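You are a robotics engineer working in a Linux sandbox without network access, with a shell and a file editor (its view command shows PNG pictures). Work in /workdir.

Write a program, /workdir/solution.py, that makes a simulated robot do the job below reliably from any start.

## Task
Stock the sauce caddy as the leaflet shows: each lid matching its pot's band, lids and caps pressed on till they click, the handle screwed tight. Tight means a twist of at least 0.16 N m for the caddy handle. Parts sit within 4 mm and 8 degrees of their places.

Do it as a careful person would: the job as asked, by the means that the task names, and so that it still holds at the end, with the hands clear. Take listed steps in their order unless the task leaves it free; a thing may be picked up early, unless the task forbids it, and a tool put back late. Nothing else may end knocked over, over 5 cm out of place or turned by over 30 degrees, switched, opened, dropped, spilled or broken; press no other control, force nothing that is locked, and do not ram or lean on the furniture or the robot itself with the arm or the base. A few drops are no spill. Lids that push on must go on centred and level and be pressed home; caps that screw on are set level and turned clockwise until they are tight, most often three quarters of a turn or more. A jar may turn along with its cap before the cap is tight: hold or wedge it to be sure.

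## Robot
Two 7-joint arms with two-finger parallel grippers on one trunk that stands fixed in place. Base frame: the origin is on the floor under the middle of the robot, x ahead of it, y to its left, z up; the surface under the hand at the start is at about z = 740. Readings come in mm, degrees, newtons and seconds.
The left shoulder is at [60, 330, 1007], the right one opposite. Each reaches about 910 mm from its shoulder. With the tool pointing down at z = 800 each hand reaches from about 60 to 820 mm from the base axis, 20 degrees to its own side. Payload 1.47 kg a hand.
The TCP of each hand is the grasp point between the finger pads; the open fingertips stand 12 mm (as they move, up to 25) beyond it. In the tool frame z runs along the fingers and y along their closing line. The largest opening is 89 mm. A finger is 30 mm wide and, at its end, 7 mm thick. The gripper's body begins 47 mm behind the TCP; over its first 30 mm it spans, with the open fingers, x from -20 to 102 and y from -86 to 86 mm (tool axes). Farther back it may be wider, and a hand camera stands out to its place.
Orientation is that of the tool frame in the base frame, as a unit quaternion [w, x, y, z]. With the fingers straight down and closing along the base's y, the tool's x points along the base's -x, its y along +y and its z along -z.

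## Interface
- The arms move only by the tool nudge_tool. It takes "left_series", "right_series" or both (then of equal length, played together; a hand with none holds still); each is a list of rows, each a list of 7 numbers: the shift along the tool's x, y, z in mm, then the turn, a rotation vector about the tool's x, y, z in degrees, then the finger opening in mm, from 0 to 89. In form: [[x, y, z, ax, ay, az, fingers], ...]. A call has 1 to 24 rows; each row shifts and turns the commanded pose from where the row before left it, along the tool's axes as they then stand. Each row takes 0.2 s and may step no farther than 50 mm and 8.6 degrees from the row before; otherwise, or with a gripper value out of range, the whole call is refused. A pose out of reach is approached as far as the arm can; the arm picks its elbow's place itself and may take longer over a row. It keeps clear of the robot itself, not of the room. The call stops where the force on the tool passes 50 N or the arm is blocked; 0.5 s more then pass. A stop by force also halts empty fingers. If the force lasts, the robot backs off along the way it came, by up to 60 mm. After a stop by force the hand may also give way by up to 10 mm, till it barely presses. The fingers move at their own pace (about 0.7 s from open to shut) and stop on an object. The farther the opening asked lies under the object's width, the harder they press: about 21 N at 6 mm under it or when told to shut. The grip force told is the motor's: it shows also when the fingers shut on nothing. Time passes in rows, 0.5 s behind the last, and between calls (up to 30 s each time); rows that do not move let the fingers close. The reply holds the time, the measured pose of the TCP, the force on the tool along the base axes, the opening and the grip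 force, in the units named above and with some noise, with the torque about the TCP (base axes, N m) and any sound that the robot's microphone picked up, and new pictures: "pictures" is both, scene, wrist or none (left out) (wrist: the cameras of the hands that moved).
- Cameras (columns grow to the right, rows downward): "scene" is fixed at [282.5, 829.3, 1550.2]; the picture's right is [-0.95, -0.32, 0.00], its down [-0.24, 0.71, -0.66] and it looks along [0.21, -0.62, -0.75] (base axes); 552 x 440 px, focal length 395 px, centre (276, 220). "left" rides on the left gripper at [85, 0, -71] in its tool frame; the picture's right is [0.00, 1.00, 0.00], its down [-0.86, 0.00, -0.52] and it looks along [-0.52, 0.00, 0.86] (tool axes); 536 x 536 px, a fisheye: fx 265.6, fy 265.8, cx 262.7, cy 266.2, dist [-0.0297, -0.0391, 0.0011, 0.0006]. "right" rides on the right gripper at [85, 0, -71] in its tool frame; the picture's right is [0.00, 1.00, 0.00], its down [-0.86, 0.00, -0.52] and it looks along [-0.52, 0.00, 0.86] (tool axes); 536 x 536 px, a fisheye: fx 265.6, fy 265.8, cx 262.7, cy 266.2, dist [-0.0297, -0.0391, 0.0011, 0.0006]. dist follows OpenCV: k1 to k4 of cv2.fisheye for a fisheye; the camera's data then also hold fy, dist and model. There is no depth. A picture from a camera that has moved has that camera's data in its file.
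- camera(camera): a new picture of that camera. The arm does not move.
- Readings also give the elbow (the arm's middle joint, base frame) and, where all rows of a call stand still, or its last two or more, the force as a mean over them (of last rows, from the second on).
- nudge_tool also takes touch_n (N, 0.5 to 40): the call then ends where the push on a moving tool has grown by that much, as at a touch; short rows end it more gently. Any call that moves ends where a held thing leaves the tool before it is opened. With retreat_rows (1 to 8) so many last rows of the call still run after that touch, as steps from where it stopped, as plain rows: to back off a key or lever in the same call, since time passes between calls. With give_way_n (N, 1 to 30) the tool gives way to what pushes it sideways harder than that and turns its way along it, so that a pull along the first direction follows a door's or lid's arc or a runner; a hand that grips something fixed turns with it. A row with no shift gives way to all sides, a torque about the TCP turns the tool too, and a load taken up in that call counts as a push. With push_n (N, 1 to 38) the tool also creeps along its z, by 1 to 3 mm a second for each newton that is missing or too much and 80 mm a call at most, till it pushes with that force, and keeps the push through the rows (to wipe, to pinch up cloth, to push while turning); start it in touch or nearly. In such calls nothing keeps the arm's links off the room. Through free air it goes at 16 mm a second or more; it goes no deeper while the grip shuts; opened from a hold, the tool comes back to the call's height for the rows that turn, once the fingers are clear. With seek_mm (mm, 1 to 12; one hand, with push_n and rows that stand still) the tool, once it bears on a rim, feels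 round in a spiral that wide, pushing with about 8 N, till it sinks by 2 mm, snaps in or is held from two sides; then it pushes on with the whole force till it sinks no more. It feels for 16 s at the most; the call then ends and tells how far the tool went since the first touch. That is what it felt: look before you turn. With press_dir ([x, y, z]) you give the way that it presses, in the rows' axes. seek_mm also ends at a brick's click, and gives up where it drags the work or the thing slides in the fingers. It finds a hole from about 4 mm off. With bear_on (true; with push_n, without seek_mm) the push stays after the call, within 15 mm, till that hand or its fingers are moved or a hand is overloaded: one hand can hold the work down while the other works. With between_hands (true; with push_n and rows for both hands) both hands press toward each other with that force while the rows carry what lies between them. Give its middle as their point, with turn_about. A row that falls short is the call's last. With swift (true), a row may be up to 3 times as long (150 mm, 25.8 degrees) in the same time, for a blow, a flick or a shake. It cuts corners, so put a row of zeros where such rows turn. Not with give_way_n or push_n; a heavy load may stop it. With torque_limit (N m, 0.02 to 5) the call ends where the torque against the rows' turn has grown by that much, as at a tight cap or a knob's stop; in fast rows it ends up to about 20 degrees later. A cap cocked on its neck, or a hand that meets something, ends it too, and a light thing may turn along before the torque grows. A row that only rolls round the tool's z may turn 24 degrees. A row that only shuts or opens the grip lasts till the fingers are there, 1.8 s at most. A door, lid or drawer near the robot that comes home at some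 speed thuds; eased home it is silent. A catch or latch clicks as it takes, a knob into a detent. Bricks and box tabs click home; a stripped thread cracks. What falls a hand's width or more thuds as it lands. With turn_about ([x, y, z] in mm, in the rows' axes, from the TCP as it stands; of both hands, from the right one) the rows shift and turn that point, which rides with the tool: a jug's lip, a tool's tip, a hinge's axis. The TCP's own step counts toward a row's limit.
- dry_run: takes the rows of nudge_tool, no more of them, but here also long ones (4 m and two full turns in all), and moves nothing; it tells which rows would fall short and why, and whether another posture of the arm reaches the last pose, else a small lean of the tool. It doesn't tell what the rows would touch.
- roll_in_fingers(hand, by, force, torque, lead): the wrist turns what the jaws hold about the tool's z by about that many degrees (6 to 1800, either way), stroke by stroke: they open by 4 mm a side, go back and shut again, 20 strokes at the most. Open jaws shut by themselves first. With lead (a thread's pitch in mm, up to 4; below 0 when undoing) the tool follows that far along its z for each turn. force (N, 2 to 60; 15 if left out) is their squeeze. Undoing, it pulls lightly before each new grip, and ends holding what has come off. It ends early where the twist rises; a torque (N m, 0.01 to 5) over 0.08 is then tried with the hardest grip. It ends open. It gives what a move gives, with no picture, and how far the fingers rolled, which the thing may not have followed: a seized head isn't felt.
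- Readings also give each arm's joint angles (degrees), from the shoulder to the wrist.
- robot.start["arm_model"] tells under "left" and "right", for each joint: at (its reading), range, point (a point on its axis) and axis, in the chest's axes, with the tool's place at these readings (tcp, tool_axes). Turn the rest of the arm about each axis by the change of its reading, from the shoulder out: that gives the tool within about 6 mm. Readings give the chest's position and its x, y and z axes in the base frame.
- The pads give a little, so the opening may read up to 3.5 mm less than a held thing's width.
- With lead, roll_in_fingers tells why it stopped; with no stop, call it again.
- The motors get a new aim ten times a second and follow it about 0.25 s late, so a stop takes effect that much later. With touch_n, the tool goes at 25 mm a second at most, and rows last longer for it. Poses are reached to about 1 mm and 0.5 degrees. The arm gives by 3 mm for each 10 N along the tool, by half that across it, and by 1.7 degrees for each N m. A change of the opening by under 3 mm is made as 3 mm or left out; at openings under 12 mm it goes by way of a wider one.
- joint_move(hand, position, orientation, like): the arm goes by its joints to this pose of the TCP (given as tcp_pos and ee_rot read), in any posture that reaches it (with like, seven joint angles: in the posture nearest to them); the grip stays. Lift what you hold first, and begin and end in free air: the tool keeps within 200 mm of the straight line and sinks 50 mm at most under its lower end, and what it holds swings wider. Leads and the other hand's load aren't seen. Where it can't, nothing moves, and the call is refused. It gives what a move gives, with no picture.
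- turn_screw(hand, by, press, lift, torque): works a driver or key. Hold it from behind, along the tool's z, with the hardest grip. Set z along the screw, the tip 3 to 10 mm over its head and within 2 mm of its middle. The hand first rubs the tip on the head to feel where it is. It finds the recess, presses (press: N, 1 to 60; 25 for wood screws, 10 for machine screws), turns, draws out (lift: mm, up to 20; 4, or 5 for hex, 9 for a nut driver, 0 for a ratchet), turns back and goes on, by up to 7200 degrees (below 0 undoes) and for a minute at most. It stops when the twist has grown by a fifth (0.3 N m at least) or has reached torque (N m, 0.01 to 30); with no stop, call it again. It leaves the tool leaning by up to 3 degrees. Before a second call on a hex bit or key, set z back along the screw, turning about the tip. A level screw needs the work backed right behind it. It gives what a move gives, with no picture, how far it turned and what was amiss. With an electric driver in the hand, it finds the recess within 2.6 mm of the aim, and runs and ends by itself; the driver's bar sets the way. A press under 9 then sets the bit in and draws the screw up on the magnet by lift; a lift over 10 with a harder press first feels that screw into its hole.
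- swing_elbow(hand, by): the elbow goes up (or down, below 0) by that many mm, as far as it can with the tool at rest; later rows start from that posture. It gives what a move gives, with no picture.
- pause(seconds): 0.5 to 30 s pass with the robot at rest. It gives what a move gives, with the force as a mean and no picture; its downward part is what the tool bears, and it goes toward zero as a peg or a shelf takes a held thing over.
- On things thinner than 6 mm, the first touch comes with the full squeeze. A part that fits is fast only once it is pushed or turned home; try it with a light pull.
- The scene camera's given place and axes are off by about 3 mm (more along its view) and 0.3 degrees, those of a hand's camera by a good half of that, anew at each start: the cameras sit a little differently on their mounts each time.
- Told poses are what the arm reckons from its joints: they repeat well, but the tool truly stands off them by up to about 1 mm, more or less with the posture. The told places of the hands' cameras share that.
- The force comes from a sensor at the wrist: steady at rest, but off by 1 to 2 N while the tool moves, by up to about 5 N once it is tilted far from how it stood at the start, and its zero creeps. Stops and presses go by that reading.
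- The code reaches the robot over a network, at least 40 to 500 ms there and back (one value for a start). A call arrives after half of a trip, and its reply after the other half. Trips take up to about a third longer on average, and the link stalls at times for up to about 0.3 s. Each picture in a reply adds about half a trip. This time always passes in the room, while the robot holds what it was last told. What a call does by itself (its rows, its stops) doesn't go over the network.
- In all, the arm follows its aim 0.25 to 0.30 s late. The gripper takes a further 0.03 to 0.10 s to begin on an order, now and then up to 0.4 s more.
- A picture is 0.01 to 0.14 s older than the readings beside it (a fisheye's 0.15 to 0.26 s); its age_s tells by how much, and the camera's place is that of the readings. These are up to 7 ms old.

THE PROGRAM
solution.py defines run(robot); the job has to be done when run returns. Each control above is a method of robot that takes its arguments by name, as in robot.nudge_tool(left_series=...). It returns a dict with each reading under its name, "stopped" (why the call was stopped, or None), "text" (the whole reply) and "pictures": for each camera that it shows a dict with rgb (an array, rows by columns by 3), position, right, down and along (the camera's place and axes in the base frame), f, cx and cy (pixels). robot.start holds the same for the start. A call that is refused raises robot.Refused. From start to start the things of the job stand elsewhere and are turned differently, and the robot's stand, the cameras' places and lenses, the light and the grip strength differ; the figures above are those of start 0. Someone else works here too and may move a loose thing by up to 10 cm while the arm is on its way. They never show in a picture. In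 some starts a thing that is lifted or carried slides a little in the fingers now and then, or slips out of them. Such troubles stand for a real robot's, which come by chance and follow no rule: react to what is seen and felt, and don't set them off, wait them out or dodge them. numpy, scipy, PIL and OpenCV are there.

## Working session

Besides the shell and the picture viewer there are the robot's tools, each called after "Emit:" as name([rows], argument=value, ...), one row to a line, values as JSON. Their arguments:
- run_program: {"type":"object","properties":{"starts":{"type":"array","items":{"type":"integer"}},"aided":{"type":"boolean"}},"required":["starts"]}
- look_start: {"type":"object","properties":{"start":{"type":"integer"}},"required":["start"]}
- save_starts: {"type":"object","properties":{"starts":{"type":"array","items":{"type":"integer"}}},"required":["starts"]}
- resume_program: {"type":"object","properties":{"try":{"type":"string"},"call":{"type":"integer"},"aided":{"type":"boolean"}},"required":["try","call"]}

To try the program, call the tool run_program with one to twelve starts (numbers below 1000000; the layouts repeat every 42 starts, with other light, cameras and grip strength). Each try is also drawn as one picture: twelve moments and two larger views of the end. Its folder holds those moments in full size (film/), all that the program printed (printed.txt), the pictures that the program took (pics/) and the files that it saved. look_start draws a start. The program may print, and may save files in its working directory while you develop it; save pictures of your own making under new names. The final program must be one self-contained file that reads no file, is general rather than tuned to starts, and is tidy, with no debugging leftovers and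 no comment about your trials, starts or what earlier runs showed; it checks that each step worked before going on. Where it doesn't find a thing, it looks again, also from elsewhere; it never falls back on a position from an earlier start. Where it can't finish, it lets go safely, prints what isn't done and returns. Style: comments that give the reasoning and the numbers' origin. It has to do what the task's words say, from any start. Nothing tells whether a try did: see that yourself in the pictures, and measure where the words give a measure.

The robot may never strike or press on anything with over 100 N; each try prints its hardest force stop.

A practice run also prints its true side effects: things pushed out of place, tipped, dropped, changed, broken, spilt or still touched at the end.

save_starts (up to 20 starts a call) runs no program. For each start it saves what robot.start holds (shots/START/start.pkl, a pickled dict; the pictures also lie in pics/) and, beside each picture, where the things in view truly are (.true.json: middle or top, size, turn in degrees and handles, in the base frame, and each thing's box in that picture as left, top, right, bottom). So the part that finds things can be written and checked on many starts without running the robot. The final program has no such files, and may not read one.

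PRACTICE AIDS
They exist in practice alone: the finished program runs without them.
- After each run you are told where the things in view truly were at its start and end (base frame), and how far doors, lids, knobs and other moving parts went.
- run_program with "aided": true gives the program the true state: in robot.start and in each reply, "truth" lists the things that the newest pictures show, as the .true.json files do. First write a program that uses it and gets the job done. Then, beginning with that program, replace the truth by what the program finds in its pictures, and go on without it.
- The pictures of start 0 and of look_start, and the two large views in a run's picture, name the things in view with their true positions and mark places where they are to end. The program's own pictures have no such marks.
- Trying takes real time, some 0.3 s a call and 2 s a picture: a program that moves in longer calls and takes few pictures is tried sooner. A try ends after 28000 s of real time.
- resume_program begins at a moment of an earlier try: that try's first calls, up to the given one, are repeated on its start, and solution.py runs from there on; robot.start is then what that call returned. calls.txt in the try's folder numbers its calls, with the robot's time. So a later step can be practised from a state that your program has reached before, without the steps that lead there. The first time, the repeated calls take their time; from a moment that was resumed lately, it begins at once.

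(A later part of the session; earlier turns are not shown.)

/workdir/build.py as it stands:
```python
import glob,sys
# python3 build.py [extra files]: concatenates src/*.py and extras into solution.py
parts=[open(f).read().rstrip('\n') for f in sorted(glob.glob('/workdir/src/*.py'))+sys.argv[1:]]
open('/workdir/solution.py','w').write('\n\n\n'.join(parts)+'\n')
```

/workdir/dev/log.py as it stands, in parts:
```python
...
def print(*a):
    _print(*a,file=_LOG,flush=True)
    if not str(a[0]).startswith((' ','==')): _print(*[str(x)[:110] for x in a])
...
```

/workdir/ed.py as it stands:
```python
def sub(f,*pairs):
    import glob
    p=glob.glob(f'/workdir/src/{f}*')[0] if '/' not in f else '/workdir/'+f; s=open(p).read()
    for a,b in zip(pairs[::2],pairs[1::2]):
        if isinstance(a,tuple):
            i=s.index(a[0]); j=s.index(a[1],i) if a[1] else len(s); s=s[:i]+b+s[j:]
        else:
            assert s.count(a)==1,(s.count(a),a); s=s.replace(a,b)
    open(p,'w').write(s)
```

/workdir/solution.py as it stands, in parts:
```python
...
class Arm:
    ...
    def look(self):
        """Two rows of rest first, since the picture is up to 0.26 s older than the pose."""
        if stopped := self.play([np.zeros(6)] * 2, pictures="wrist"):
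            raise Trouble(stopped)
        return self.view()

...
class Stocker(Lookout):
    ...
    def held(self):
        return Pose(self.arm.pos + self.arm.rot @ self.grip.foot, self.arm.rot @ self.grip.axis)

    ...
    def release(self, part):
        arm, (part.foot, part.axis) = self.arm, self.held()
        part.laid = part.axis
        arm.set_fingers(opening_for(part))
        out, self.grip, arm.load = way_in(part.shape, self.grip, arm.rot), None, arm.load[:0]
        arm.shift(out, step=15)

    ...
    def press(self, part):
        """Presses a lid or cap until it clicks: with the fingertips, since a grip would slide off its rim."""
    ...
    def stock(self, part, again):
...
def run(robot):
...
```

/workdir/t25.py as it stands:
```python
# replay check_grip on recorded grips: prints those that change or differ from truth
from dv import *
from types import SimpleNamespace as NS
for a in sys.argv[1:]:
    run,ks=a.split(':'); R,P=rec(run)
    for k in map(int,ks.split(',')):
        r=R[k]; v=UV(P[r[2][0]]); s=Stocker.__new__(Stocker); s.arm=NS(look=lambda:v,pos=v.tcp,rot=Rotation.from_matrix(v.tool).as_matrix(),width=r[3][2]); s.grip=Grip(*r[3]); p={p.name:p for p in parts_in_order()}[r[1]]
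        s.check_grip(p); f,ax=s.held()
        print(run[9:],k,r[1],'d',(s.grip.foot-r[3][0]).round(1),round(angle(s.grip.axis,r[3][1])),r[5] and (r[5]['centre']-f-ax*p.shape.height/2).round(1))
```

```bash
cd /workdir && cat src/80_work.py
```

```text
# ---------------------------------------------------------------- doing the job

TIGHT = 0.24  # N m: half as much again as the task asks for


class Stocker(Lookout):
    """Takes the parts to their places."""

    def __init__(self, robot):
        super().__init__(robot)
        self.arm = self.arms[0]  # the arm that last worked on a part
        self.part = None  # that part
        self.grip = None  # how it sits in the fingers, while it does
        self.source = None  # its pose before, and the tool axes that it was taken with

    def held(self):
        return Pose(self.arm.pos + self.arm.rot @ self.grip.foot, self.arm.rot @ self.grip.axis)

    def hold(self, part):
        """Notes how a part sits in the hand, and takes it off the table."""
        arm = self.arm
        self.grip = Grip((part.foot - arm.pos) @ arm.rot, part.axis @ arm.rot, arm.width, 0)
        arm.load, part.foot = part.shape.shell(*self.grip[:2]), None

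    def glance(self, part):
        """One picture from where the hand is. Tells whether the part is where it is thought to be, and refines that."""
        seen = Matcher(part, [self.arm.look()], self.scene.others(part)).polish(part.foot, part.axis, shift=(2, 2, 0.1), lean=0.1)
        if seen.score < max(0.6 * SEEN, 0.4 * part.score) or norm(seen.foot - part.foot) > 4:
            return False
        part.foot = seen.foot
        return True

    def pick(self, part, arm, grip, rot):
        """Closes the fingers on a part."""
        pos, rot = tool_pose(grip, part, rot)
        self.arm, arm.opening = self.use(arm), opening_for(part)
        arm.travel(pos + way_in(part.shape, grip, rot), rot)
        if not self.glance(part):
            raise Trouble("it was moved")
        pos, rot = tool_pose(grip, part, rot)
        arm.shift(pos - arm.pos, step=5, touch_n=5)
        if norm(pos - arm.pos) > 4:
            raise Trouble("the fingers met something")
        arm.set_fingers(grip.width - 8)
        if abs(arm.width - grip.width) > 3.5:
            raise Trouble("the fingers did not close on it")
        self.source, closing = (Pose(part.foot, part.axis), rot), arm.rot[:, 1]
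        # The pads have centred it between them.
        part.foot = part.foot - (part.foot - arm.pos) @ closing * closing
        part.axis = unit(part.axis - part.axis @ closing * closing)
        part.proven, part.ruled_out = part.score, []
        self.hold(part)

    def check_hold(self):
        if self.arm.width < self.grip.width - 5:
            raise Trouble("it slipped out of the fingers")

    def check_grip(self, part):
        """Measures where the part is in the fingers. Returns the view, with the part masked out."""
        view = self.arm.look()
        self.check_hold()
        part.foot, part.axis = self.held()
        matcher, fits = Matcher(part, [view]), []
        # It may have slid down or across the pads. One picture tells little of depth, so a change has to be well borne out.
        for way, doubt in ((0 * UP, 0), (UP, 0.04), (self.arm.rot[:, 0], 0.05)):
            feet = part.foot + np.outer(np.linspace(-9, 9, 37), way)
            foot = feet[matcher.score(feet, np.tile(part.axis, (len(feet), 1)), 0.3).argmax()]
            fit = matcher.polish(foot, part.axis, shift=(0.4, 0.4, 0.4), lean=0.4)
            fits.append(fit._replace(score=fit.score - doubt))
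        _, part.foot, part.axis = max(fits, key=lambda fit: fit.score)
        view.free = view.free_of([part])
        self.hold(part)
        return view

    def release(self, part):
        arm, (part.foot, part.axis) = self.arm, self.held()
        part.laid = part.axis
        arm.set_fingers(opening_for(part))
        out, self.grip, arm.load = way_in(part.shape, self.grip, arm.rot), None, arm.load[:0]
        arm.shift(out, step=15)

    def set_down(self, part, target, rot):
        """Leaves the part in a pose on a free surface."""
        self.arm.travel(*tool_pose(self.grip, Pose(target.foot + 35 * UP, target.axis), rot))
        self.check_grip(part)
        self.arm.line(*tool_pose(self.grip, Pose(target.foot + 14 * UP, target.axis), rot))
        self.arm.shift(-24 * UP, step=1.5, touch_n=3)
        self.release(part)

    def aim(self, part, views):
        """The place for a part's foot, measured by the camera that is about to put it there."""
        scene, base = self.scene, part.base
        agreement, caddy, _ = scene.fit_caddy(views, scene.caddy, focus=part)
        if agreement > 0.4:
            scene.move_caddy(caddy)
        score = 0
        if base:
            score, base.foot, _ = Matcher(base, views, scene.others(base)).polish(base.foot, UP, shift=(1, 1, 0.01), lean=0.01)
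        if agreement <= 0.4 and score < 0.7 * SEEN:
            raise Trouble("its seat is not where it was")
        return scene.seat(part)

    def put_in(self, part, rot):
        """Lowers the part onto its seat. Seats leave about 1 mm of play, so where it meets the rim, it feels around."""
        arm, seat, place, taken = self.arm, SEATS[part.shape], self.scene.seat(part), self.grip

        def over(height):
            return tool_pose(self.grip, Pose(np.append(place[:2], height), UP), rot)

        # From higher up the part does not yet hide its seat; from lower down the picture is more exact.
        arm.travel(*over(max(CRUISE, seat.rim + 45)))
        views = [self.check_grip(part)]
        place, arm.heard = self.aim(part, views), ""
        for step, as_taken in ((1.3, False), (2.6, False), (1.8, True)):
            arm.line(*over(seat.rim + 16))
            place = self.aim(part, views + [self.check_grip(part)])
            if as_taken:  # the pictures may have shown a slide that never was
                self.grip = taken
            arm.line(*over(seat.rim + 8))
            if self.feel_for(seat, place, step):
                return
        if part.shape is LID:  # the right way up, a lid finds the pot's rim from farther off than that
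            part.foot, part.axis = self.held()
            part.swap_ends()
            self.hold(part)
            (foot, axis), rot = self.source
            self.source = Pose(foot + axis * LID.height, -axis), rot
        raise Trouble("it did not go onto its seat")

    def feel_for(self, seat, place, step):
        """Taps all round the spot where the held part has got deepest, since its rounded edge lets it
        sink the farther the nearer it is. Tells whether it went in."""
        deepest, bearing, misses = None, 0, 0
        while not self.lower(seat):
            foot = self.held().foot
            if deepest is None:  # the rim has turned it aside toward the middle
                deepest, bearing = foot, heading(foot - place)
            elif foot[2] < deepest[2] - 0.6:
                deepest, misses = foot, 0
            else:
                bearing, misses = bearing + 135, misses + 1
            self.arm.shift((max(seat.rim - foot[2], 0) + 4) * UP)
            if misses == 8:
                return False
            self.arm.shift((deepest + step * level(bearing) - foot) * [1, 1, 0])
        return True

    def lower(self, seat):
        """Lowers the held part until it touches. Tells whether it got at least half way down from the rim."""
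        for force in (5, 9):  # the second push is for a part that is past the rim but rubs; more would drag the caddy
            self.arm.shift((seat.rest - 8 - self.held().foot[2]) * UP, step=1.5, touch_n=force)
            self.check_hold()
            height = self.held().foot[2]
            if not seat.rest + 3 < height < seat.rim - 2:
                break
        return height < 0.55 * seat.rim + 0.45 * seat.rest

    def touch(self, part, spot):
        """Brings the shut fingertips down on a spot of the part. Returns the arm."""
        pose = Pose(spot - part.shape.height * UP, UP)
        arm, grip, rot = Planner(self.scene, self.arms, part).best(pose, presses_for(part.shape))
        pos, rot = tool_pose(grip, pose, rot)
        self.arm = self.use(arm)
        arm.set_fingers(0)
        arm.travel(pos + 8 * UP, rot)
        arm.shift(-20 * UP, step=1.5, touch_n=3)
        return arm

    def press(self, part):
        """Presses a lid or cap until it clicks: with the fingertips, since a grip would slide off its rim."""
        arm = self.touch(part, part.foot + part.shape.height * UP)
        start, rest, arm.heard = arm.pos, arm.force, ""
        for _ in range(16):
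            force = arm.force - rest
            if "snap" in arm.heard or force[2] > 41:  # such fits take up to 35 N; a call stops at 50
                break
            # A pushing arm also yields sideways: steer against that drift, and with the side force (0.15 mm a newton).
            arm.shift((start - arm.pos + 0.15 * force) * [1, 1, 0] - 3 * UP)
        arm.shift(35 * UP)
        if "snap" not in arm.heard:
            raise Trouble("it did not click")

    def screw(self, part):
        """Turns the handle down its stud, which takes about three turns of 1.25 mm."""
        if not self.grip:
            planner = Planner(self.scene, self.arms, part)
            self.pick(part, *planner.best(part, planner.grips[:1]))
        arm, stopped = self.arm, None
        for _ in range(4):
            stopped = stopped or arm.call(arm.robot.roll_in_fingers, hand=arm.name, by=1440, force=20, torque=TIGHT, lead=1.25)
        self.release(part)
        if "torque asked for" not in (stopped or "") or not self.glance(part) or not self.scene.in_place(part):
            raise Trouble("it did not get tight")

    def drag(self, part):
        """Bears on the part's highest spot and draws it into the open, or nearer to the arms. A lying part
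        rolls under the fingertips, so they start behind its crest and sink as they pass it."""
        shell, radius = part.shape.shell(part.foot, part.axis), part.shape.radius
        ways = radius * level(np.arange(0, 360, 30))
        room = np.minimum(self.scene.clearance(shell + ways[:, None], part)[1], 30)
        way = ways[np.argmax(room - 0.3 * norm(part.middle + ways - self.scene.table.world((-200, 0, 0))))]
        arm = self.touch(part, shell[shell[:, 2] > shell[:, 2].max() - 1.5].mean(0) - 0.4 * way)
        arm.shift(-UP)
        arm.shift(2 * way - 0.1 * radius * UP, step=5, touch_n=20)
        arm.shift(35 * UP)

    def plan(self, part):
        """The part to move next and its leg: this one if any grip fits, else a neighbour that may be in the way."""
        for cramped in (False, True):
            if hop := Planner(self.scene, self.arms, part, cramped).next_hop():
                return part, hop
        for other in sorted(self.scene.others(part), key=lambda other: norm(other.middle - part.middle)):
            if not other.done and norm(other.middle - part.middle) < 120 and self.locate(other):
                if hop := Planner(self.scene, self.arms, other).hop_away(part.middle):
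                    return other, hop
        return part, None

    def bring(self, part):
        """Takes a part to its seat, leg by leg; each is planned from a new look."""
        for _ in range(8):
            if not self.locate(part):
                raise Trouble("it was not found")
            if self.scene.in_place(part) and not part.base:
                return
            self.part, hop = self.plan(part)
            if not hop:
                self.drag(part)
                continue
            self.pick(self.part, hop.arm, hop.grip, hop.take)
            if hop.target:
                self.set_down(self.part, hop.target, hop.leave)
                continue
            self.put_in(part, hop.leave)
            if part.shape is HANDLE:
                return
            self.release(part)
            part.foot, part.axis = self.scene.seat(part), UP
            if self.glance(part):
                return
        raise Trouble("it would not stay where it was put")

    def stock(self, part, again):
        self.part = part
        if again:
            self.find_caddy()
        self.bring(part)
        if part.shape is HANDLE:
            self.screw(part)
        elif part.base and "snap" not in self.arm.heard:
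            self.press(part)
        part.done = True
        for arm in self.arms:
            arm.shunned = []

    def recover(self):
        """Gets the hands empty and clear. A part still held goes back; one that fell is first sought below the hand."""
        arm, part = self.arm, self.part
        arm.shunned += arm.goals
        try:
            if self.grip and arm.width > self.grip.width - 5:
                self.set_down(part, *self.source)
        except Trouble as trouble:
            print(f"{part.name}: {trouble}")
        if self.grip:
            below = self.held().foot
            part.foot, part.axis = np.append(below[:2], self.scene.ground(below[None])), UP
            self.grip, arm.load = None, arm.load[:0]
        arm.set_fingers(max(arm.opening, opening_for(part)))
        for arm in self.arms:
            arm.shift(arm.above(arm.pos, arm.rot) - arm.pos)


def run(robot):
    stocker = Stocker(robot)
    try:
        stocker.survey()
        for part in stocker.scene.parts:
            for attempt in range(6):
                try:
                    if not part.done and (not part.base or part.base.done):
                        stocker.stock(part, attempt > 0)
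                except Trouble as trouble:
                    print(f"{part.name}: {trouble}")
                    stocker.recover()
    except Trouble as trouble:
        print(trouble)
    for arm in stocker.arms:
        arm.shift(max(1020 - arm.pos[2], 0) * UP)
    left = [part.name for part in stocker.scene.loose()]
    print("Not done: " + ", ".join(left) if left else "The caddy is stocked.")
```

```bash
cd /workdir && cat src/40_scene.py src/15_parts.py
```

```text
# ---------------------------------------------------------------- the table and what stands on it


class Slab:
    """A box: a mat, the caddy's plate or the leaflet."""

    def __init__(self, middle, axes, half):
        self.middle, self.axes, self.half = np.array(middle, float), axes, np.array(half, float)

    def local(self, points):
        return (points - self.middle) @ self.axes

    def world(self, points):
        return self.middle + np.asarray(points, float) @ self.axes.T

    def distance(self, points):
        out = np.abs(self.local(points)) - self.half
        return norm(np.maximum(out, 0)) + np.minimum(out.max(-1), 0)

    def covers(self, points, margin=0.0):
        return np.all(np.abs(self.local(points)[..., :2]) < self.half[:2] + margin, -1)


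def caddy_at(x, y, yaw):
    return Slab((x, y, (TABLE + PLATE) / 2), turn(UP, yaw), (150, 108, (PLATE - TABLE) / 2))


def mat_at(x, y, yaw):
    return Slab((x, y, (TABLE + MAT) / 2), turn(UP, yaw), (160, 125, (MAT - TABLE) / 2))


def leaflet_at(x, y, yaw):
    """The leaflet, from the middle of its lower edge: 310 by 405 mm, leaning back by 31 degrees."""
    axes = turn(UP, yaw) @ turn(level(90), 31 - 90)
    return Slab(np.array([x, y, TABLE + 5]) + 155 * axes[:, 0], axes, (155, 203, 4))


def overhead(views, images, grid):
    """The views' images blended on a grid of points; the nearest camera counts most."""
    weights = [sample(view.free, view.project(grid)) / (norm(grid - view.eye) / 300) ** 6 for view in views]
    total = sum(weight * sample(image, view.project(grid)) for view, image, weight in zip(views, images, weights))
    return (total / (sum(weights) + 1e-4)).astype(np.float32)


def find_board(views, board_at, guess, rgb):
    """Fits a mat or the leaflet, starting far and wide around a guess (x, y, yaw). Sun and shade shift
    their colours, but all along its rim such a board is less red than the wood beside it."""
    redness = [cv2.GaussianBlur(view.tones[..., 0], (0, 0), 1) for view in views]
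    half = board_at(*guess).half * [1, 1, 0]
    rim = np.array([point for t in np.linspace(-0.9, 0.9, 12) for side in (-1, 1) for point in ((t, side, 0), (side, t, 0))])
    random, best = np.random.default_rng(0), np.array(guess, float)
    for size in np.geomspace(1, 0.02, 14):
        poses = np.vstack([best, best + random.normal(size=(120, 3)) * [60, 60, 12] * size])
        probes = rim * half + np.array([-1, 1])[:, None, None] * np.trunc(rim) * (1.5 + 60 * size)
        points = np.array([board_at(*pose).world(probes) for pose in poses])
        total, weights = 0, 1e-3
        for view, image in zip(views, redness):
            pixels = view.project(points)
            inside, outside = sample(image, pixels).transpose(1, 0, 2)
            weight = sample(view.free, pixels).min(1) / (norm(points[:, 0] - view.eye) / 300) ** 4
            total += weight * np.tanh((outside - inside) / 0.25) * (np.abs(inside - tone(rgb)[0] - 0.02) < 0.13)
            weights += weight
        scores = np.mean(total / weights, 1)
        best = poses[scores.argmax()]
    return board_at(*best) if scores.max() > 0.08 else None


class Scene:
    """What is known of the things on the table."""

    def __init__(self):
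        self.parts = parts_in_order()
        self.holes = [part for part in self.parts if part.shape in (POT, SHAKER, CRUET)]
        self.caddy, self.leaflet, self.table, self.shelf, self.mats = None, None, None, None, []

    def set_mats(self, left, right):
        """The mats lie along the table's edge, 40 mm from it. The table ends 160 mm beside the right
        one, where a shelf stands by the wall. It is 770 mm deep."""
        frame = mat_at(*right.middle[:2], heading(left.middle - right.middle) - 90)
        self.mats = [left, right]
        self.table = Slab(frame.world((170, 360, 0)), frame.axes, (370, 645, 0))
        self.shelf = Slab(frame.world((480, -590, 0)), frame.axes, (200, 300, 360))

    def others(self, *left_out):
        return [part for part in self.parts if part.foot is not None and part not in left_out]

    def loose(self):
        return [part for part in self.parts if not part.done]

    def top_of(self, part):
        """What shows of a part from above: its lid or cap, once that is on."""
        return next((other for other in self.parts if other.base is part and other.done), part)

    def seat(self, part):
        """Where the part's foot belongs."""
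        under = part.base.foot if part.base else self.caddy.world(part.place)
        return np.append(under[:2], SEATS[part.shape].rest)

    def in_place(self, part):
        return norm(part.foot - self.seat(part)) < 4 and angle(part.axis, UP) < 8

    def move_caddy(self, caddy):
        """Takes a newer fit of the caddy; what is in it goes along."""
        for part in self.parts:
            if part.done:
                part.foot = caddy.world(self.caddy.local(part.foot))
        self.caddy = caddy

    def ground(self, points):
        """The height of table, mat, caddy or stocked part under the points. Their edges are known to about 2 mm."""
        height = np.full(points.shape[:-1], TABLE)
        for mat in self.mats:
            height[mat.covers(points, -1)] = MAT
        inside = self.caddy.covers(points, -1)
        local = self.caddy.local(points[inside])[:, :2]
        in_hole = np.any([norm(local - part.place[:2]) < part.shape.radius + 4 for part in self.holes], 0)
        height[inside] = np.where(in_hole, HOLE_FLOOR, PLATE)
        for part in self.parts:
            if part.done and len(local):
                z, r = part.shape.wall[::-1].T
                top = np.interp(norm(local - part.place[:2]) + 2, np.maximum.accumulate(r), z, right=-np.inf)
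                height[inside] = np.maximum(height[inside], part.foot[2] + top)
        return height

    def search_caddy(self, views):
        """Tries every place and turn of the caddy's pattern: dark holes, or the parts that fill them."""
        cell, low, high = 4, (100, -400), (950, 550)
        brightness, marks = None, []
        for part in self.holes:
            top = self.top_of(part)
            if part.done:
                grid = plane_grid(low, high, top.foot[2] + 0.85 * top.shape.height, cell)
                mark = overhead(views, [view.likeness(top.colours[top.shape.skins[-1]]) for view in views], grid)
            else:
                if brightness is None:
                    brightness = overhead(views, [view.tones[..., 2] for view in views], plane_grid(low, high, PLATE, cell))
                mark = -brightness
            radius = part.shape.radius / cell
            ring = np.abs(np.hypot(*np.mgrid[-10:11, -10:11]) - radius - 2) < 0.7
            mark = gaussian_filter(mark, 0.4 * radius) - percentile_filter(mark, 75, footprint=ring)
            marks.append(np.clip(mark, 0, 0.6))
        trials = []
        for yaw in np.arange(0, 360, 2):
            total = sum(np.roll(mark, -np.round(turn(UP, yaw) @ part.place / cell)[:2].astype(int), (0, 1))
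                        for part, mark in zip(self.holes, marks))
            trials.append((total.max(), *(low + cell * np.array(np.unravel_index(total.argmax(), total.shape))), yaw))
        _, x, y, yaw = max(trials)
        if sum(part.done for part in self.holes) > 3:
            return self.fit_caddy(views, self.fit_stocked(views, (x, y, yaw)))
        # Half a turn changes little but the size of two holes, so the edges have to decide.
        return max((self.fit_caddy(views, caddy_at(x, y, yaw + flip)) for flip in (0, 180)), key=lambda fit: fit[0])

    def fit_stocked(self, views, best):
        """Refines the caddy's x, y and yaw by the parts that stand in it."""
        matchers = {top: Matcher(top, views) for top in map(self.top_of, self.holes) if top.done}
        random = np.random.default_rng(0)
        for size in np.geomspace(1, 0.05, 10):
            poses = np.vstack([best, best + random.normal(size=(40, 3)) * [4, 4, 2] * size])
            scores = 0
            for top, matcher in matchers.items():
                feet = np.array([[*caddy_at(*pose).world(top.place)[:2], top.foot[2]] for pose in poses])
                scores += matcher.score(feet, np.tile(UP, (len(feet), 1)), size)
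            best = poses[scores.argmax()]
        return caddy_at(*best)

    def fit_caddy(self, views, caddy, mount=None, focus=None):
        """Fits the rims of the empty holes and of the stud's flange, and with them the camera's mount where
        one is given; the rim of the part in focus counts most. Returns the share of the rims in view
        that agree, the caddy and the mount."""
        rays = level(np.arange(0, 360, 10))
        owners = [part for part in self.loose() if not part.base]
        centres = np.repeat([part.place + (RIMS[part.shape][1] - caddy.middle[2]) * UP for part in owners], len(rays), 0)
        spokes = np.concatenate([RIMS[part.shape][0] * rays for part in owners])
        on_hole = np.repeat([part in self.holes for part in owners], len(rays))
        counts = np.repeat([1 if focus in (None, part) else 0.25 for part in owners], len(rays))
        start = np.array([*caddy.middle[:2], heading(caddy.axes[:, 0]), *(() if mount is None else mount)])
        spread = np.array([20, 20, 3, 2, 2, 2, 0.3, 0.3, 0.3])[:len(start)]
        frees = [view.free_of(self.others()) for view in views]

        def misses(state, edges):
            if mount is not None:
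                for view in views:
                    view.remount(state[3:])
            world = caddy_at(*state[:3]).world(centres) + spokes
            return np.array([np.sum((view.project(world) - found) * normals, 1) for view, (normals, found) in zip(views, edges)])

        state = start
        for reach in (8, 5, 3, 2):
            caddy, edges, weights, visible = caddy_at(*state[:3]), [], [], []
            for view, free in zip(views, frees):
                pixels, normals, _ = view.trace(caddy.world(centres) + spokes, np.cross(UP, unit(spokes)), spokes)
                found, weight = view.seek_edges(pixels, normals, reach, free, on_hole)
                edges.append((normals, found))
                weights.append(weight * counts)
                visible.append(sample(free, pixels) * counts)
            state = least_squares(lambda x: np.append(3 * misses(x, edges) * weights, (x - start) / spread),
                                  state, loss="cauchy", f_scale=reach / 2, max_nfev=12).x
        agree = np.sum((np.abs(misses(state, edges)) < 1) * (np.array(weights) > 0) * counts) / (np.sum(visible) + 3)
        return agree, caddy_at(*state[:3]), state[3:]

    def candidates(self, part, views, around, reach):
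        """The best fit of a part at each patch of its colours in a square."""
        grid = plane_grid(around - reach, around + reach, MAT + min(part.shape.radius, 0.8 * part.shape.height), 3)
        grid = grid[self._likely(grid).any(1)]
        found = []
        for spot in Matcher(part, views).blobs(grid, self._likely) if len(grid) > 1 else []:
            matcher = Matcher(part, nearest_views(views, spot, 3))
            _, foot, axis = matcher.climb(*matcher.poses_at(spot), self.ground, keep=3, rounds=7)[0]
            middle = foot + axis * part.shape.height / 2
            score, foot, axis = matcher.climb(np.array([middle] * 2), np.array([axis, UP]), self.ground, rounds=7)[0]
            shown = sum(sample(view.free, view.project(part.shape.shell(foot, axis))).mean() for view in matcher.views)
            found.append(Sighting(score * min(1, 0.4 + 0.3 * shown) * self._likely(middle[None])[0] ** 0.3, foot, axis))
        return sorted(found, key=lambda sighting: -sighting.score)

    def identify(self, parts, views, around, reach, least):
        """Gives each of these parts one of its candidates with at least that score, so that no two
        share a thing and the scores add up best. Returns the parts that got none."""
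        things, scores = [], {}
        for row, part in enumerate(parts):
            for sighting in self.candidates(part, views, around, reach):
                middle = sighting.foot + sighting.axis * part.shape.height / 2
                if any(norm(middle - place) < 20 for place in part.ruled_out) or any(
                        other.shape.distance(middle, other.foot, other.axis) < 0 for other in self.others(*parts)):
                    continue
                column = next((i for i, thing in enumerate(things) if norm((thing - middle)[:2]) < 22), len(things))
                if column == len(things):
                    things.append(middle)
                scores.setdefault((row, column), sighting)
        table = np.zeros((len(parts), len(things) + len(parts)))
        for key, sighting in scores.items():
            table[key] = sighting.score - least
        missing = []
        for part, key in zip(parts, zip(*linear_sum_assignment(table, maximize=True))):
            if table[key] > 0:
                part.score, part.foot, part.axis = scores[key]
            else:
                missing.append(part)
        return missing

    def refit(self, part, views, thorough):
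        """Fits a part anew where it was last seen, if thorough in every attitude. Tells whether it is still there."""
        matcher = Matcher(part, views, self.others(part))
        half = part.shape.height / 2
        best = Sighting(0, part.foot, part.axis)
        for _ in range(1 + thorough):
            middle = best.foot + best.axis * half
            found = matcher.climb(middle[None], best.axis[None], self.ground)
            if thorough:
                found += matcher.climb(*matcher.poses_at(middle), self.ground, keep=6)[:3]
            best = max([best] + [matcher.polish(*pose) for _, *pose in found], key=lambda fit: fit.score + 0.02 * (fit.axis[2] > 0.99))
        if thorough:  # it may lean on another loose thing, higher than the ground would have it
            aloft = matcher.polish(*matcher.climb(best.foot[None] + best.axis * half, best.axis[None], rounds=16)[0][1:])
            best = aloft if aloft.score > best.score + 0.03 else best
        if best.score < max(SEEN, 0.6 * part.score, 0.45 * part.proven):
            return False
        part.score, foot, axis = best
        if angle(axis, UP) < 6:
            foot, axis = foot + (axis - UP) * half, UP
        shell = part.shape.shell(foot, axis)
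        sunk = (self.ground(shell) - shell[:, 2]).max()
        _, part.foot, part.axis = matcher.polish(foot + UP * sunk * (abs(sunk) < 3), axis, shift=(3, 3, 0.01), lean=0.01)
        if part.base:  # the outline of a lid or cap does not tell its ends apart
            if part.shape is CAP and abs(part.axis[2]) > 0.7:
                part.laid = -UP if hollow_up(part, views) else UP
            if part.axis @ part.laid < -0.5:
                part.swap_ends()
        return True

    def _likely(self, points):
        """How readily a patch of colour counts as a part: not on the leaflet, the shelf or the floor.
        The caddy's holes look much like the dark parts."""
        local = self.leaflet.local(points)
        behind_leaflet = (local[..., 2] < 0) & (np.abs(local[..., 1]) < self.leaflet.half[1])
        in_the_open = self.table.covers(points) & ~behind_leaflet & ~self.shelf.covers(points, 60)
        return in_the_open * np.where(self.ground(points) == HOLE_FLOOR, 0.3, 1)

    def clearance(self, points, *left_out):
        """For each of a stack of point sets: its least distance from the surfaces, and from the things on them."""
        local = self.leaflet.local(points)  # its prop fills the room behind it; 8 mm for the error of the fit
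        surfaces, things = points[..., 2] - PLATE, np.maximum((np.abs(local[..., 1]) - self.leaflet.half[1] - 5), local[..., 2])
        things = np.maximum(things, local[..., 0] - self.leaflet.half[0]) - 8
        if self.shelf:
            things = np.minimum(things, self.shelf.distance(points))
        is_low = points[..., 2] < CRUISE + 50
        low = points[is_low]
        surfaces[is_low] = np.min([low[:, 2] - TABLE] + [slab.distance(low) for slab in self.mats + [self.caddy]], 0)
        gaps = things[is_low]
        for mat in self.mats[1:]:  # the right mat carries a small peg
            gaps = np.minimum(gaps, norm(low - mat.world((120, 0, 9))) - 8)
        for part in self.others(*left_out):
            near = np.flatnonzero(np.abs(low[:, 1] - part.middle[1]) < part.shape.size + 30)
            near = near[norm(low[near] - part.middle) < part.shape.size + 30]
            gaps[near] = np.minimum(gaps[near], part.shape.distance(low[near], part.foot, part.axis))
        things[is_low] = gaps
        return surfaces.min(-1), things.min(-1)
class Part:
    """A loose part: what it looks like, where it belongs and where it was last seen."""

    def __init__(self, name, shape, colours, place, base=None):
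        self.name, self.shape, self.colours = name, shape, colours
        self.place = np.array([*place, 0.0])  # in the caddy's frame, whose x runs along its long side
        self.base = base  # the pot or cruet that a lid or cap goes on
        self.score, self.foot, self.axis = 0, None, UP
        self.proven = 0  # its score when the fingers last found it where it was seen
        self.laid = UP  # its axis when it last left the fingers
        self.ruled_out = []  # places where something else was taken for it
        self.done = False

    @property
    def middle(self):
        return self.foot + self.axis * self.shape.height / 2

    def swap_ends(self):
        self.foot, self.axis = self.foot + self.axis * self.shape.height, -self.axis


def parts_in_order():
    """The leaflet's steps and its plan of the caddy. Colours are medians taken from pictures."""
    pots, lids, cruets, caps = [], [], [], []
    for name, place, glass, band, contents, lid in (
            ("carrot", (-111, -72), (139, 88, 68), (160, 80, 35), (178, 81, 28), (188, 95, 34)),
            ("celery", (-37, -72), (95, 112, 76), (42, 85, 45), (104, 134, 63), (43, 104, 53)),
            ("onion", (37, -72), (125, 125, 120), (130, 131, 134), (156, 152, 143), (185, 186, 189)),
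            ("garlic", (111, -72), (131, 120, 82), (150, 130, 38), (159, 141, 83), (195, 165, 36)),
            ("tomato", (-111, 2), (112, 60, 63), (120, 32, 30), (145, 35, 34), (152, 29, 29)),
            ("walnut", (111, 2), (79, 64, 55), (67, 50, 38), (95, 65, 42), (92, 62, 46))):
        pots.append(Part(name + " pot", POT, (glass, band, contents), place))
        lids.append(Part(name + " lid", LID, (lid,), place, pots[-1]))
    steel = (115, 115, 119)
    shakers = [Part("salt shaker", SHAKER, ((125, 128, 125), steel), (-45, 74)),
               Part("pepper shaker", SHAKER, ((23, 27, 26), steel), (45, 74))]
    for name, place, glass, cap in (("oil", (-111, 74), (130, 110, 26), (175, 135, 55)),
                                    ("vinegar", (111, 74), (47, 23, 27), (32, 33, 35))):
        cruets.append(Part(name + " cruet", CRUET, (glass,), place))
        caps.append(Part(name + " cap", CAP, (cap, 0.3 * np.array(cap) + 4), place, cruets[-1]))
    return pots + lids + shakers + cruets + caps + [Part("handle", HANDLE, ((68, 47, 38), (125, 92, 28)), (0, 2))]
```

```bash
cd /workdir && python3 - <<'E'
from ed import sub
sub('80','''    def release(self, part):
''','''    def release(self, part):
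        """Lets go of the part, and backs off the way the fingers came."""
''','''    def stock(self, part, again):
''','''    def stock(self, part, again):
        """One step of the leaflet. A lid that has clicked while it was set on needs no press."""
''','''def run(robot):
''','''def run(robot):
    """Goes through the leaflet. A step that goes wrong is begun again from a new look."""
''','''    def held(self):
''','''    def held(self):
        """The pose of the part in the fingers."""
''')
E
python3 build.py; cat > chk.py <<'E'
import ast,builtins,symtable,re,collections
src=open('/workdir/solution.py').read()
top=symtable.symtable(src,'s','exec'); g={s.get_name() for s in top.get_symbols() if s.is_assigned() or s.is_imported() or s.is_namespace()}
def walk(t):
    for s in t.get_symbols():
        if s.is_global() and s.get_name() not in g and not hasattr(builtins,s.get_name()): print('undefined',t.get_name(),s.get_name())
    for c in t.get_children(): walk(c)
walk(top)
T=ast.parse(src)
st={n.attr for n in ast.walk(T) if isinstance(n,ast.Attribute) and isinstance(n.ctx,ast.Store)}|{n.name for n in ast.walk(T) if isinstance(n,ast.FunctionDef)}|{t.id for c in ast.walk(T) if isinstance(c,ast.ClassDef) for a in c.body if isinstance(a,ast.Assign) for t in ast.walk(a) if isinstance(t,ast.Name)}
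for n in ast.walk(T):
    if isinstance(n,ast.Attribute) and isinstance(n.value,ast.Name) and n.value.id in('self','arm','scene','part','view','matcher','planner') and n.attr not in st: print('attr?',n.lineno,n.attr)
w=collections.Counter(re.findall(r'\w+',src))
print('once:',[x for x in (g|st) if w[x]<2])
print('lines',src.count('\n'),'long',sum(len(l)>125 for l in src.split('\n')),max(map(len,src.split('\n'))))
E
python3 chk.py; time python3 t25.py 028_start109:152,154
```

```text
once: []
lines 1663 long 22 141
109 152 vinegar cruet d [-1.6  0.5  0.1] 0 [ 0.3  1.1 -1.1]
109 154 vinegar cruet d [0.4 0.2 0.1] 0 [1.3 2.8 1.8]
real	0m1.280s
user	0m0.822s
sys	0m0.207s
```

```bash
cd /workdir && cat src/50_arm.py; cat dev/log.py; awk 'length>120{print FILENAME": "FNR": "length}' src/*.py | wc -l
```

```text
# ---------------------------------------------------------------- the arms


class Trouble(Exception):
    """A step did not work out; the part is looked at anew before it is tried again."""


class Chain:
    """Kinematics of one arm, for stacks of poses, from the model in robot.start."""

    EASY = np.array([0.0, 10, 0, 115, 0, 55, 0])  # elbow up, fingers down over the table
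    SPARE = np.array([10, 6, 10, 3, 10, 6, 12])  # degrees kept from each joint's end

    def __init__(self, model, chest, chest_axes):
        self.at, self.range = np.array(model["at"]), np.array(model["range"])
        self.points = chest + np.array(model["point"]) @ chest_axes
        self.axes = unit(np.array(model["axis"]) @ chest_axes)
        self.tcp = chest + np.array(model["tcp"]) @ chest_axes
        self.tool = Rotation.from_matrix((np.array(model["tool_axes"]) @ chest_axes).T).as_matrix()
        self.shoulder = self.points[0]

    def forward(self, joints):
        """TCP, tool axes, and each joint's point and axis."""
        rot, shift = np.tile(np.eye(3), (len(joints), 1, 1)), np.zeros((len(joints), 3))
        points, axes = [], []
        for point, axis, change in zip(self.points, self.axes, (joints - self.at).T):
            points.append(rot @ point + shift)
            axes.append(rot @ axis)
            rot = rot @ turn(axis, change)
            shift = points[-1] - rot @ point
        return rot @ self.tcp + shift, rot @ self.tool, np.stack(points, 1), np.stack(axes, 1)

    def solve(self, pos, rot):
        """Joint angles near the easy posture, and how awkward they are (inf: out of reach)."""
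        pos, rot = np.reshape(pos, (-1, 3)), np.reshape(rot, (-1, 3, 3))
        easy = np.tile(self.EASY, (len(pos), 1))
        easy[:, 0] = heading(pos - 200 * rot[:, :, 2] - self.shoulder) * self.axes[0, 2]
        low, high = self.range[:, 0] + self.SPARE, self.range[:, 1] - self.SPARE
        joints = easy.copy()
        lever = 250.0  # mm that a radian of the tool's lean counts for: the length of wrist and hand
        for step in range(30):  # the last joint only rolls the tool, so it is set afterwards
            tcp, tool, points, axes = self.forward(joints)
            miss = np.concatenate([pos - tcp, lever * (rot[:, :, 2] - tool[:, :, 2])], 1)
            jac = np.concatenate([np.cross(axes, tcp[:, None] - points),
                                  lever * np.cross(axes, tool[:, None, :, 2])], 2)[:, :6]
            pull = 3000 * 0.7 ** step * np.array([0.3, 0.1, 3, 0.1, 1, 0.1])
            want = (jac @ miss[..., None])[..., 0] + pull * np.radians(easy - joints)[:, :6]
            change = np.linalg.solve(jac @ jac.transpose(0, 2, 1) + np.diag(pull + 150), want[..., None])[..., 0]
            change *= np.minimum(1, 0.4 / (np.abs(change).max(1, keepdims=True) + 1e-9))
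            joints[:, :6] = np.clip(joints[:, :6] + np.degrees(change), low[:6], high[:6])
        _, tool, points, axes = self.forward(joints)
        joints[:, 6] = np.degrees(np.arctan2(np.sum(np.cross(tool[:, :, 0], rot[:, :, 0]) * axes[:, 6], 1),
                                             np.sum(tool[:, :, 0] * rot[:, :, 0], 1)))
        stretch = norm(points[:, 5] - self.shoulder)  # 649 with the elbow straight
        awkward = (joints[:, 2] / 60) ** 2 + (joints[:, 4] / 90) ** 2 + (joints[:, 6] / 170) ** 6
        awkward += (np.maximum(stretch - 615, 0) / 15) ** 2 + (np.maximum(joints[:, 0] - 55, 0) / 10) ** 2
        # Swung more than 70 degrees inward, the forearm would come near the camera pole and the other arm.
        reached = (norm(miss) < 1) & (np.abs(joints[:, 6]) < high[6]) & (stretch < 644) & (joints[:, 0] < 70)
        return joints, np.where(reached, awkward, np.inf)

    def under_wrist(self, joints):
        """Points on the underside of the sixth joint's housing, which hangs low when the hand leans outward."""
        points, axes = self.forward(joints)[2:]
        frame = np.stack([axes[:, 5], unit(np.cross(axes[:, 5], UP)), np.broadcast_to(UP, (len(joints), 3))], -1)
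        return placed(box_points((-80, -35, -45), (80, 35, -25), 20), points[:, 5], frame)


CRUISE = 862.0  # hand and load travel above this: a cruet on a mat, the tallest loose thing, ends at 845
OPEN = 89.0
# Behind the fingers, in the tool frame: the palm, the gripper's barrel, the camera on its bracket, the wrist.
BODY = np.concatenate([box_points(*box) for box in (
    ((-21, -56, -80), (21, 56, -46), 15), ((-39, -54, -150), (39, 54, -72), 20),
    ((55, -28, -135), (104, 28, -55), 15), ((-45, -45, -300), (45, 45, -150), 45))])


def hand_points(*openings):
    """Points on the hand, in the tool frame, with the fingers at each of these openings."""
    return np.concatenate([BODY] + [box_points(*box, 8 if i < 2 else 14)
                                    for opening in openings for i, box in enumerate(finger_boxes(opening))])


def placed(points, pos, rot):
    """Points of the tool frame in the base frame, for one tool pose or a stack of them."""
    return pos[..., None, :] + points @ np.swapaxes(rot, -1, -2)


class Arm:
    """One arm: its moves, its readings and its camera."""

    def __init__(self, robot, name, scene):
        self.robot, self.name, self.scene = robot, name, scene
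        start = robot.start
        self.chain = Chain(start["arm_model"][name], np.array(start["chest position"]), np.array(start["chest axes"]))
        self.side = np.sign(self.chain.shoulder[1])
        self.mount = np.zeros(6)
        self.opening = OPEN
        self.load = np.zeros((0, 3))  # points on what the hand holds, in the tool frame
        self.heard = ""
        self.goals = []  # the last two poses that it travelled to
        self.shunned = []  # poses that have led to trouble with the present part
        self.note(start)

    def note(self, reply):
        """Takes this arm's readings from a reply, and returns why the call stopped, if it did."""
        self.reply = reply
        self.pos, quat, self.joints, self.force, self.torque, self.width = (
            np.array(reply[f"{self.name}_{key}"], float)
            for key in ("tcp_pos", "ee_rot", "joint angles", "contact_force", "ft_torque", "width"))
        self.rot = Rotation.from_quat(np.roll(quat, -1)).as_matrix()
        self.heard += str(reply.get("heard") or "")
        return reply["stopped"]

    def call(self, control, **arguments):
        """Runs one of the robot's controls. Returns why it stopped or was refused, if it did or was."""
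        try:
            return self.note(control(**arguments))
        except self.robot.Refused as refusal:
            return f"refused: {refusal}"

    def play(self, rows, **options):
        series = [[*map(float, row), float(self.opening)] for row in rows]
        return self.call(self.robot.nudge_tool, **{self.name + "_series": series}, **options)

    def rows(self, shift, twist=(0, 0, 0), step=30):
        """Equal rows for a straight shift (base axes) with a turn (rotation vector, tool axes)."""
        count = int(np.clip(np.ceil(max(norm(shift) / step, norm(twist) / 8)), 1, 24))
        turns = self.rot @ turn(unit(twist), norm(twist) * np.arange(count) / count)
        return [np.append(shift @ rot, twist) / count for rot in turns]

    def shift(self, shift, step=30, **options):
        return self.play(self.rows(shift, step=step), **options)

    def line(self, pos, rot, step=30, **options):
        """Goes straight to a pose through free air."""
        stopped = self.play(self.rows(pos - self.pos, turn_vector(self.rot.T @ rot), step), **options)
        if stopped or norm(self.pos - pos) > 5:
            raise Trouble(stopped or "the hand fell short of a pose")

    def set_fingers(self, opening):
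        self.opening = opening
        self.play([np.zeros(6)] * 2)

    def view(self):
        return View(self.reply["pictures"][self.name], self.pos, self.width, self.mount)

    def look(self):
        """Two rows of rest first, since the picture is up to 0.26 s older than the pose."""
        if stopped := self.play([np.zeros(6)] * 2, pictures="wrist"):
            raise Trouble(stopped)
        return self.view()

    def points(self):
        return np.concatenate([hand_points(self.opening), self.load])

    def above(self, pos, rot):
        """Where the hand joins the cruising height from a pose: straight above it, or drawn toward
        the shoulder where the reach ends or the leaflet is in the way."""
        points = self.points()
        top = pos + UP * max(0, CRUISE - placed(points, pos, rot)[:, 2].min())
        options = top + np.outer([0, 10, 20, 35, 60, 100], unit((self.chain.shoulder - pos) * [1, 1, 0]))
        good = np.isfinite(self.chain.solve(options, np.tile(rot, (len(options), 1, 1)))[1])
        return options[np.argmax(good)]

    def rise(self):
        top = self.above(self.pos, self.rot)
        if top[2] > self.pos[2] + 3:
            self.line(top, self.rot)

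    def travel(self, pos, rot):
        """Up to the cruising height, across by the joints, and down to a pose."""
        self.goals = self.goals[-1:] + [(pos, rot)]
        self.rise()
        top = self.above(pos, rot)
        self.cross(top, rot)
        if norm(top - pos) > 1:
            self.line(pos, rot)

    def cross(self, pos, rot, splits=3):
        """A joint move, which keeps the elbow up and the wrist off its stops. Its arc is checked
        first, and split at a higher or nearer point where it would come close to something."""
        joints = self.chain.solve(pos, rot)[0][0]
        path, turns = self.chain.forward(np.linspace(self.joints, joints, 21))[:2]
        points = placed(self.points(), path, turns)
        room = points[..., 2].min(1) - CRUISE + 20
        if self.scene.leaflet:
            room = np.minimum(room, self.scene.clearance(points)[1])
        if splits and room.min() < min(14, room[0] - 3, room[-1] - 3):
            worst = np.clip(room.argmin(), 5, 15)
            inward = (self.chain.shoulder - path[worst]) * [1, 1, 0]
            via = path[worst] + (UP + unit(inward) * (norm(inward) > 400)) * (25 - room[worst])
            self.cross(via, turns[worst], splits - 1)
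            self.cross(pos, rot, splits - 1)
            return
        stopped = self.call(self.robot.joint_move, hand=self.name, position=pos.tolist(), like=joints.tolist(),
                            orientation=np.roll(Rotation.from_matrix(rot).as_quat(), 1).tolist())
        if stopped and stopped.startswith("refused"):  # plain rows can follow the same arc
            for pose in zip(path[4::4], turns[4::4]):
                self.line(*pose)
        elif stopped:
            raise Trouble(stopped)

    def park(self):
        """Out to its own side, clear of the other arm."""
        pos = np.array([330, 520 * self.side, 1060])
        if norm(self.pos - pos) > 20:
            self.travel(pos, turn(UP, 180) @ DOWN)

    def viewpoint(self, target, distance, side):
        """A tool pose that shows a point from about this distance and direction, if there is one."""
        yaw, lean, slant, extra = (a.ravel() for a in np.meshgrid(
            np.arange(-180, 180, 20), (0, 15, 30, -15), (36, 20, 5), (0, 40, 90)))
        outward = unit((target - self.chain.shoulder) * [1, 1, 0])
        rot = turn(np.cross(outward, UP), lean) @ turn(UP, heading(side) + yaw) @ DOWN
        sight = (rot @ level(90 + slant)[:, [0, 2, 1], None])[..., 0]
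        pos = target - sight * (distance + extra)[:, None] - rot @ View.PLACE
        points = placed(hand_points(OPEN)[::3], pos, rot)
        cost = angle(-sight, side) / 15 + np.abs(lean) / 25 + (36 - slant) / 60 + extra / 40
        cost += 0.3 * self.chain.solve(pos, rot)[1] + 100 * (points[..., 2].min(1) < CRUISE - 12)
        cost += 100 * (self.scene.clearance(points)[1] < 15) + 100 * self.crowded(points)
        return (pos[cost.argmin()], rot[cost.argmin()]) if cost.min() < 100 else None

    def crowded(self, points):
        """Whether a hand comes near the arms' bases, or the camera pole between them."""
        posts = self.chain.shoulder[:2] * np.array([[1, 1], [1, 0], [1, -1]])
        return np.any([norm(points[..., :2] - post).min(-1) < 85 for post in posts], 0)
import pickle,time,zlib
np.set_printoptions(precision=1,suppress=True,linewidth=200)
_REC=[];_T0=time.time();_TR={}
_TN={'orange pot lid':'carrot lid','green pot lid':'celery lid','white pot lid':'onion lid','yellow pot lid':'garlic lid','red pot lid':'tomato lid','brown pot lid':'walnut lid','small salt shaker':'salt shaker','small pepper shaker':'pepper shaker'}
_N=[0,0];_PICS=[];_S=[None]
def _pack(v):
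    if not hasattr(v,'n'): v.n=len(_PICS); _PICS.append(dict(file=v._f,pic={k:x for k,x in v.picture.items() if k!='rgb'},p=v.tcp,w=v._w,eye=v.eye,axes=v.axes))
    return v.n
def _wrap(cls,name):
    def deco(f):
        orig=getattr(cls,name); setattr(cls,name,lambda self,*a,**k:f(orig,self,*a,**k))
    return deco
def _state(sc): return dict(slabs=[(b.middle,b.axes,b.half) for b in [sc.caddy,sc.leaflet]+sc.mats],parts={p.name:(p.score,p.foot,p.axis,p.done) for p in sc.parts})
def _tr(p):
    t=_TR.get(p.name)
    return '' if t is None or p.foot is None else f" err {p.middle-t['centre']} ttilt {t['tilt']}"
@_wrap(View,'__init__')
def _(o,s,pic,tcp,w,m): s._w=w; o(s,pic,tcp,w,m)
@_wrap(Arm,'view')
def _(o,s): v=o(s); v._f=_N[1]-1; return v
@_wrap(Arm,'note')
def _(o,s,r):
    _N[0]+=r is not s.robot.start; _N[1]+=r is not s.robot.start and bool(r.get('pictures'))
    for t in r.get('truth') or []: _TR[_TN.get(t['name'],t['name'])]=t
    x=o(s,r)
    if r.get('heard'): print('      heard',r['heard'],'#',_N[0])
    if x and 'as much as was asked' not in x: print('      STOP #',_N[0],x)
    return x
@_wrap(Arm,'play')
def _(o,s,rows,**k):
    x=o(s,rows,**k); g=_S[0] and _S[0].grip
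    if set(k)-{'pictures'} or norm(s.force)>4:
        print('      ',','.join(k),'stop' if x else '', 'tcp',s.pos,'foot',g and s.pos+s.rot@g.foot,'F',s.force,'T',(s.torque*100).round(),'w',s.width)
        if 'seek_mm' in k: print('      ',[l for l in s.reply['text'].split('\n') if not l.startswith(('left','right','chest','time'))])
    return x
@_wrap(Scene,'refit')
def _(o,s,p,views,th):
    st=_state(s); old=p.middle,p.score; x=o(s,p,views,th)
    if th or not x:
        _REC.append(('refit',p.name,[_pack(v) for v in views],st,(p.foot,p.axis),_TR.get(p.name)))
        print(f'   refit[{len(_REC)-1}] {p.name} {x} {old[1]:.2f}->{p.score:.2f} foot {p.foot} tilt {angle(p.axis,UP):.0f} moved {norm(p.middle-old[0]):.1f}'+_tr(p))
    return x
@_wrap(Scene,'identify')
def _(o,s,parts,views,*a):
    _REC.append(('identify',[p.name for p in parts],[_pack(v) for v in views],_state(s),a[:2])); x=o(s,parts,views,*a)
    if not parts: return x
    print(f'   identify[{len(_REC)-1}]','; '.join(f'{p.name} {p.score:.2f} {None if p.foot is None else p.middle.astype(int)} {angle(p.axis,UP):.0f}' for p in parts),'MISSING' if x else '',*[p.name for p in x]); return x
@_wrap(Planner,'next_hop')
def _(o,s):
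    h=o(s)
    if not h: _REC.append(('nohop',s.part.name,0,_state(s.scene))); print(f'   NOHOP[{len(_REC)-1}]'); return h
    print(f'   hop {h.arm.name} slant {90+heading(h.grip.axis[::2]):.0f} w {h.grip.width:.0f} foot {h.grip.foot} lean {angle(h.take[:,2],-UP):.0f}->{angle(h.leave[:,2],-UP):.0f} to',h.target and (h.target.foot,h.target.axis)); return h
@_wrap(Stocker,'pick')
def _(o,s,p,*h):
    o(s,p,*h); print('   picked',s.grip.foot,f'{90+heading(s.grip.axis[::2]):.1f} w',s.grip.width)
@_wrap(Matcher,'polish')
def _(o,s,f,a,**k):
    r=o(s,f,a,**k)
    if len(s.views)<3: print(f'        polish n{len(s.views)} {r.score:.2f} d {r.foot-f} a {angle(a,r.axis):.1f}')
    return r
@_wrap(Stocker,'check_grip')
def _(o,s,p):
    arm=s.arm; g=s.grip; v=o(s,p); t=_TR.get(p.name); _REC.append(('grip',p.name,[_pack(v)],tuple(g),tuple(s.grip),t))
    print(f'   grip[{len(_REC)-1}] d {s.grip.foot-g.foot} da {np.degrees(s.grip.axis-g.axis)}',t and arm.pos+arm.rot@(s.grip.foot+s.grip.axis*p.shape.height/2)-t['centre'] if t else ''); return v
@_wrap(Scene,'fit_caddy')
def _(o,s,*a,**k):
    r=o(s,*a,**k); print(f'        caddy {r[0]:.2f}',r[1].middle[:2],f'{heading(r[1].axes[:,0]):.2f}',r[2].round(2).tolist() or ''); return r
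@_wrap(Stocker,'aim')
def _(o,s,*a):
    p,views=a[-2:]; b=s.scene.seat(p); _REC.append(('aim',p.name,[_pack(v) for v in views],_state(s.scene),tuple(s.grip))); r=o(s,*a); print(f'   aim[{len(_REC)-1}]',r,'d',r-b,_tr(p.base) if p.base else ''); return r
@_wrap(Stocker,'glance')
def _(o,s,p):
    st=_state(s.scene); f=p.foot; x=o(s,p); _REC.append(('glance',p.name,[_pack(s.arm.view())],st)); print(f'   glance[{len(_REC)-1}]',x,p.foot-f,_tr(p)); return x
@_wrap(Stocker,'drag')
def _(o,s,p): print('   DRAG'); o(s,p)
@_wrap(Stocker,'find_caddy')
def _(o,s): c=s.scene.caddy; o(s); print('   FINDCADDY',s.scene.caddy.middle-c.middle,angle(c.axes[:,0],s.scene.caddy.axes[:,0]))
@_wrap(Stocker,'screw')
def _(o,s,p):
    r=s.arm.robot; f=r.roll_in_fingers
    def g(**k): x=f(**k); print('   rolled',x.get('fingers rolled'),x[k['hand']+'_tcp_pos']); return x
    r.roll_in_fingers=g; o(s,p)
@_wrap(Stocker,'stock')
def _(o,s,p,*a):
    _S[0]=s; print(f'== {p.name} call {_N[0]} t {time.time()-_T0:.0f} cpu {time.process_time():.0f}')
    _REC.append(('stock',p.name,_N[0],_state(s.scene),[a.mount for a in s.arms])); return o(s,p,*a)
_run=run
_print=print
_LOG=open('log.txt','w')
def print(*a):
    _print(*a,file=_LOG,flush=True)
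    if not str(a[0]).startswith((' ','==')): _print(*[str(x)[:110] for x in a])
def run(robot):
    try: _run(robot)
    finally:
        pickle.dump((_REC,_PICS),open('rec.pkl','wb')); print('END',_N[0],time.time()-_T0,time.process_time())
40
```

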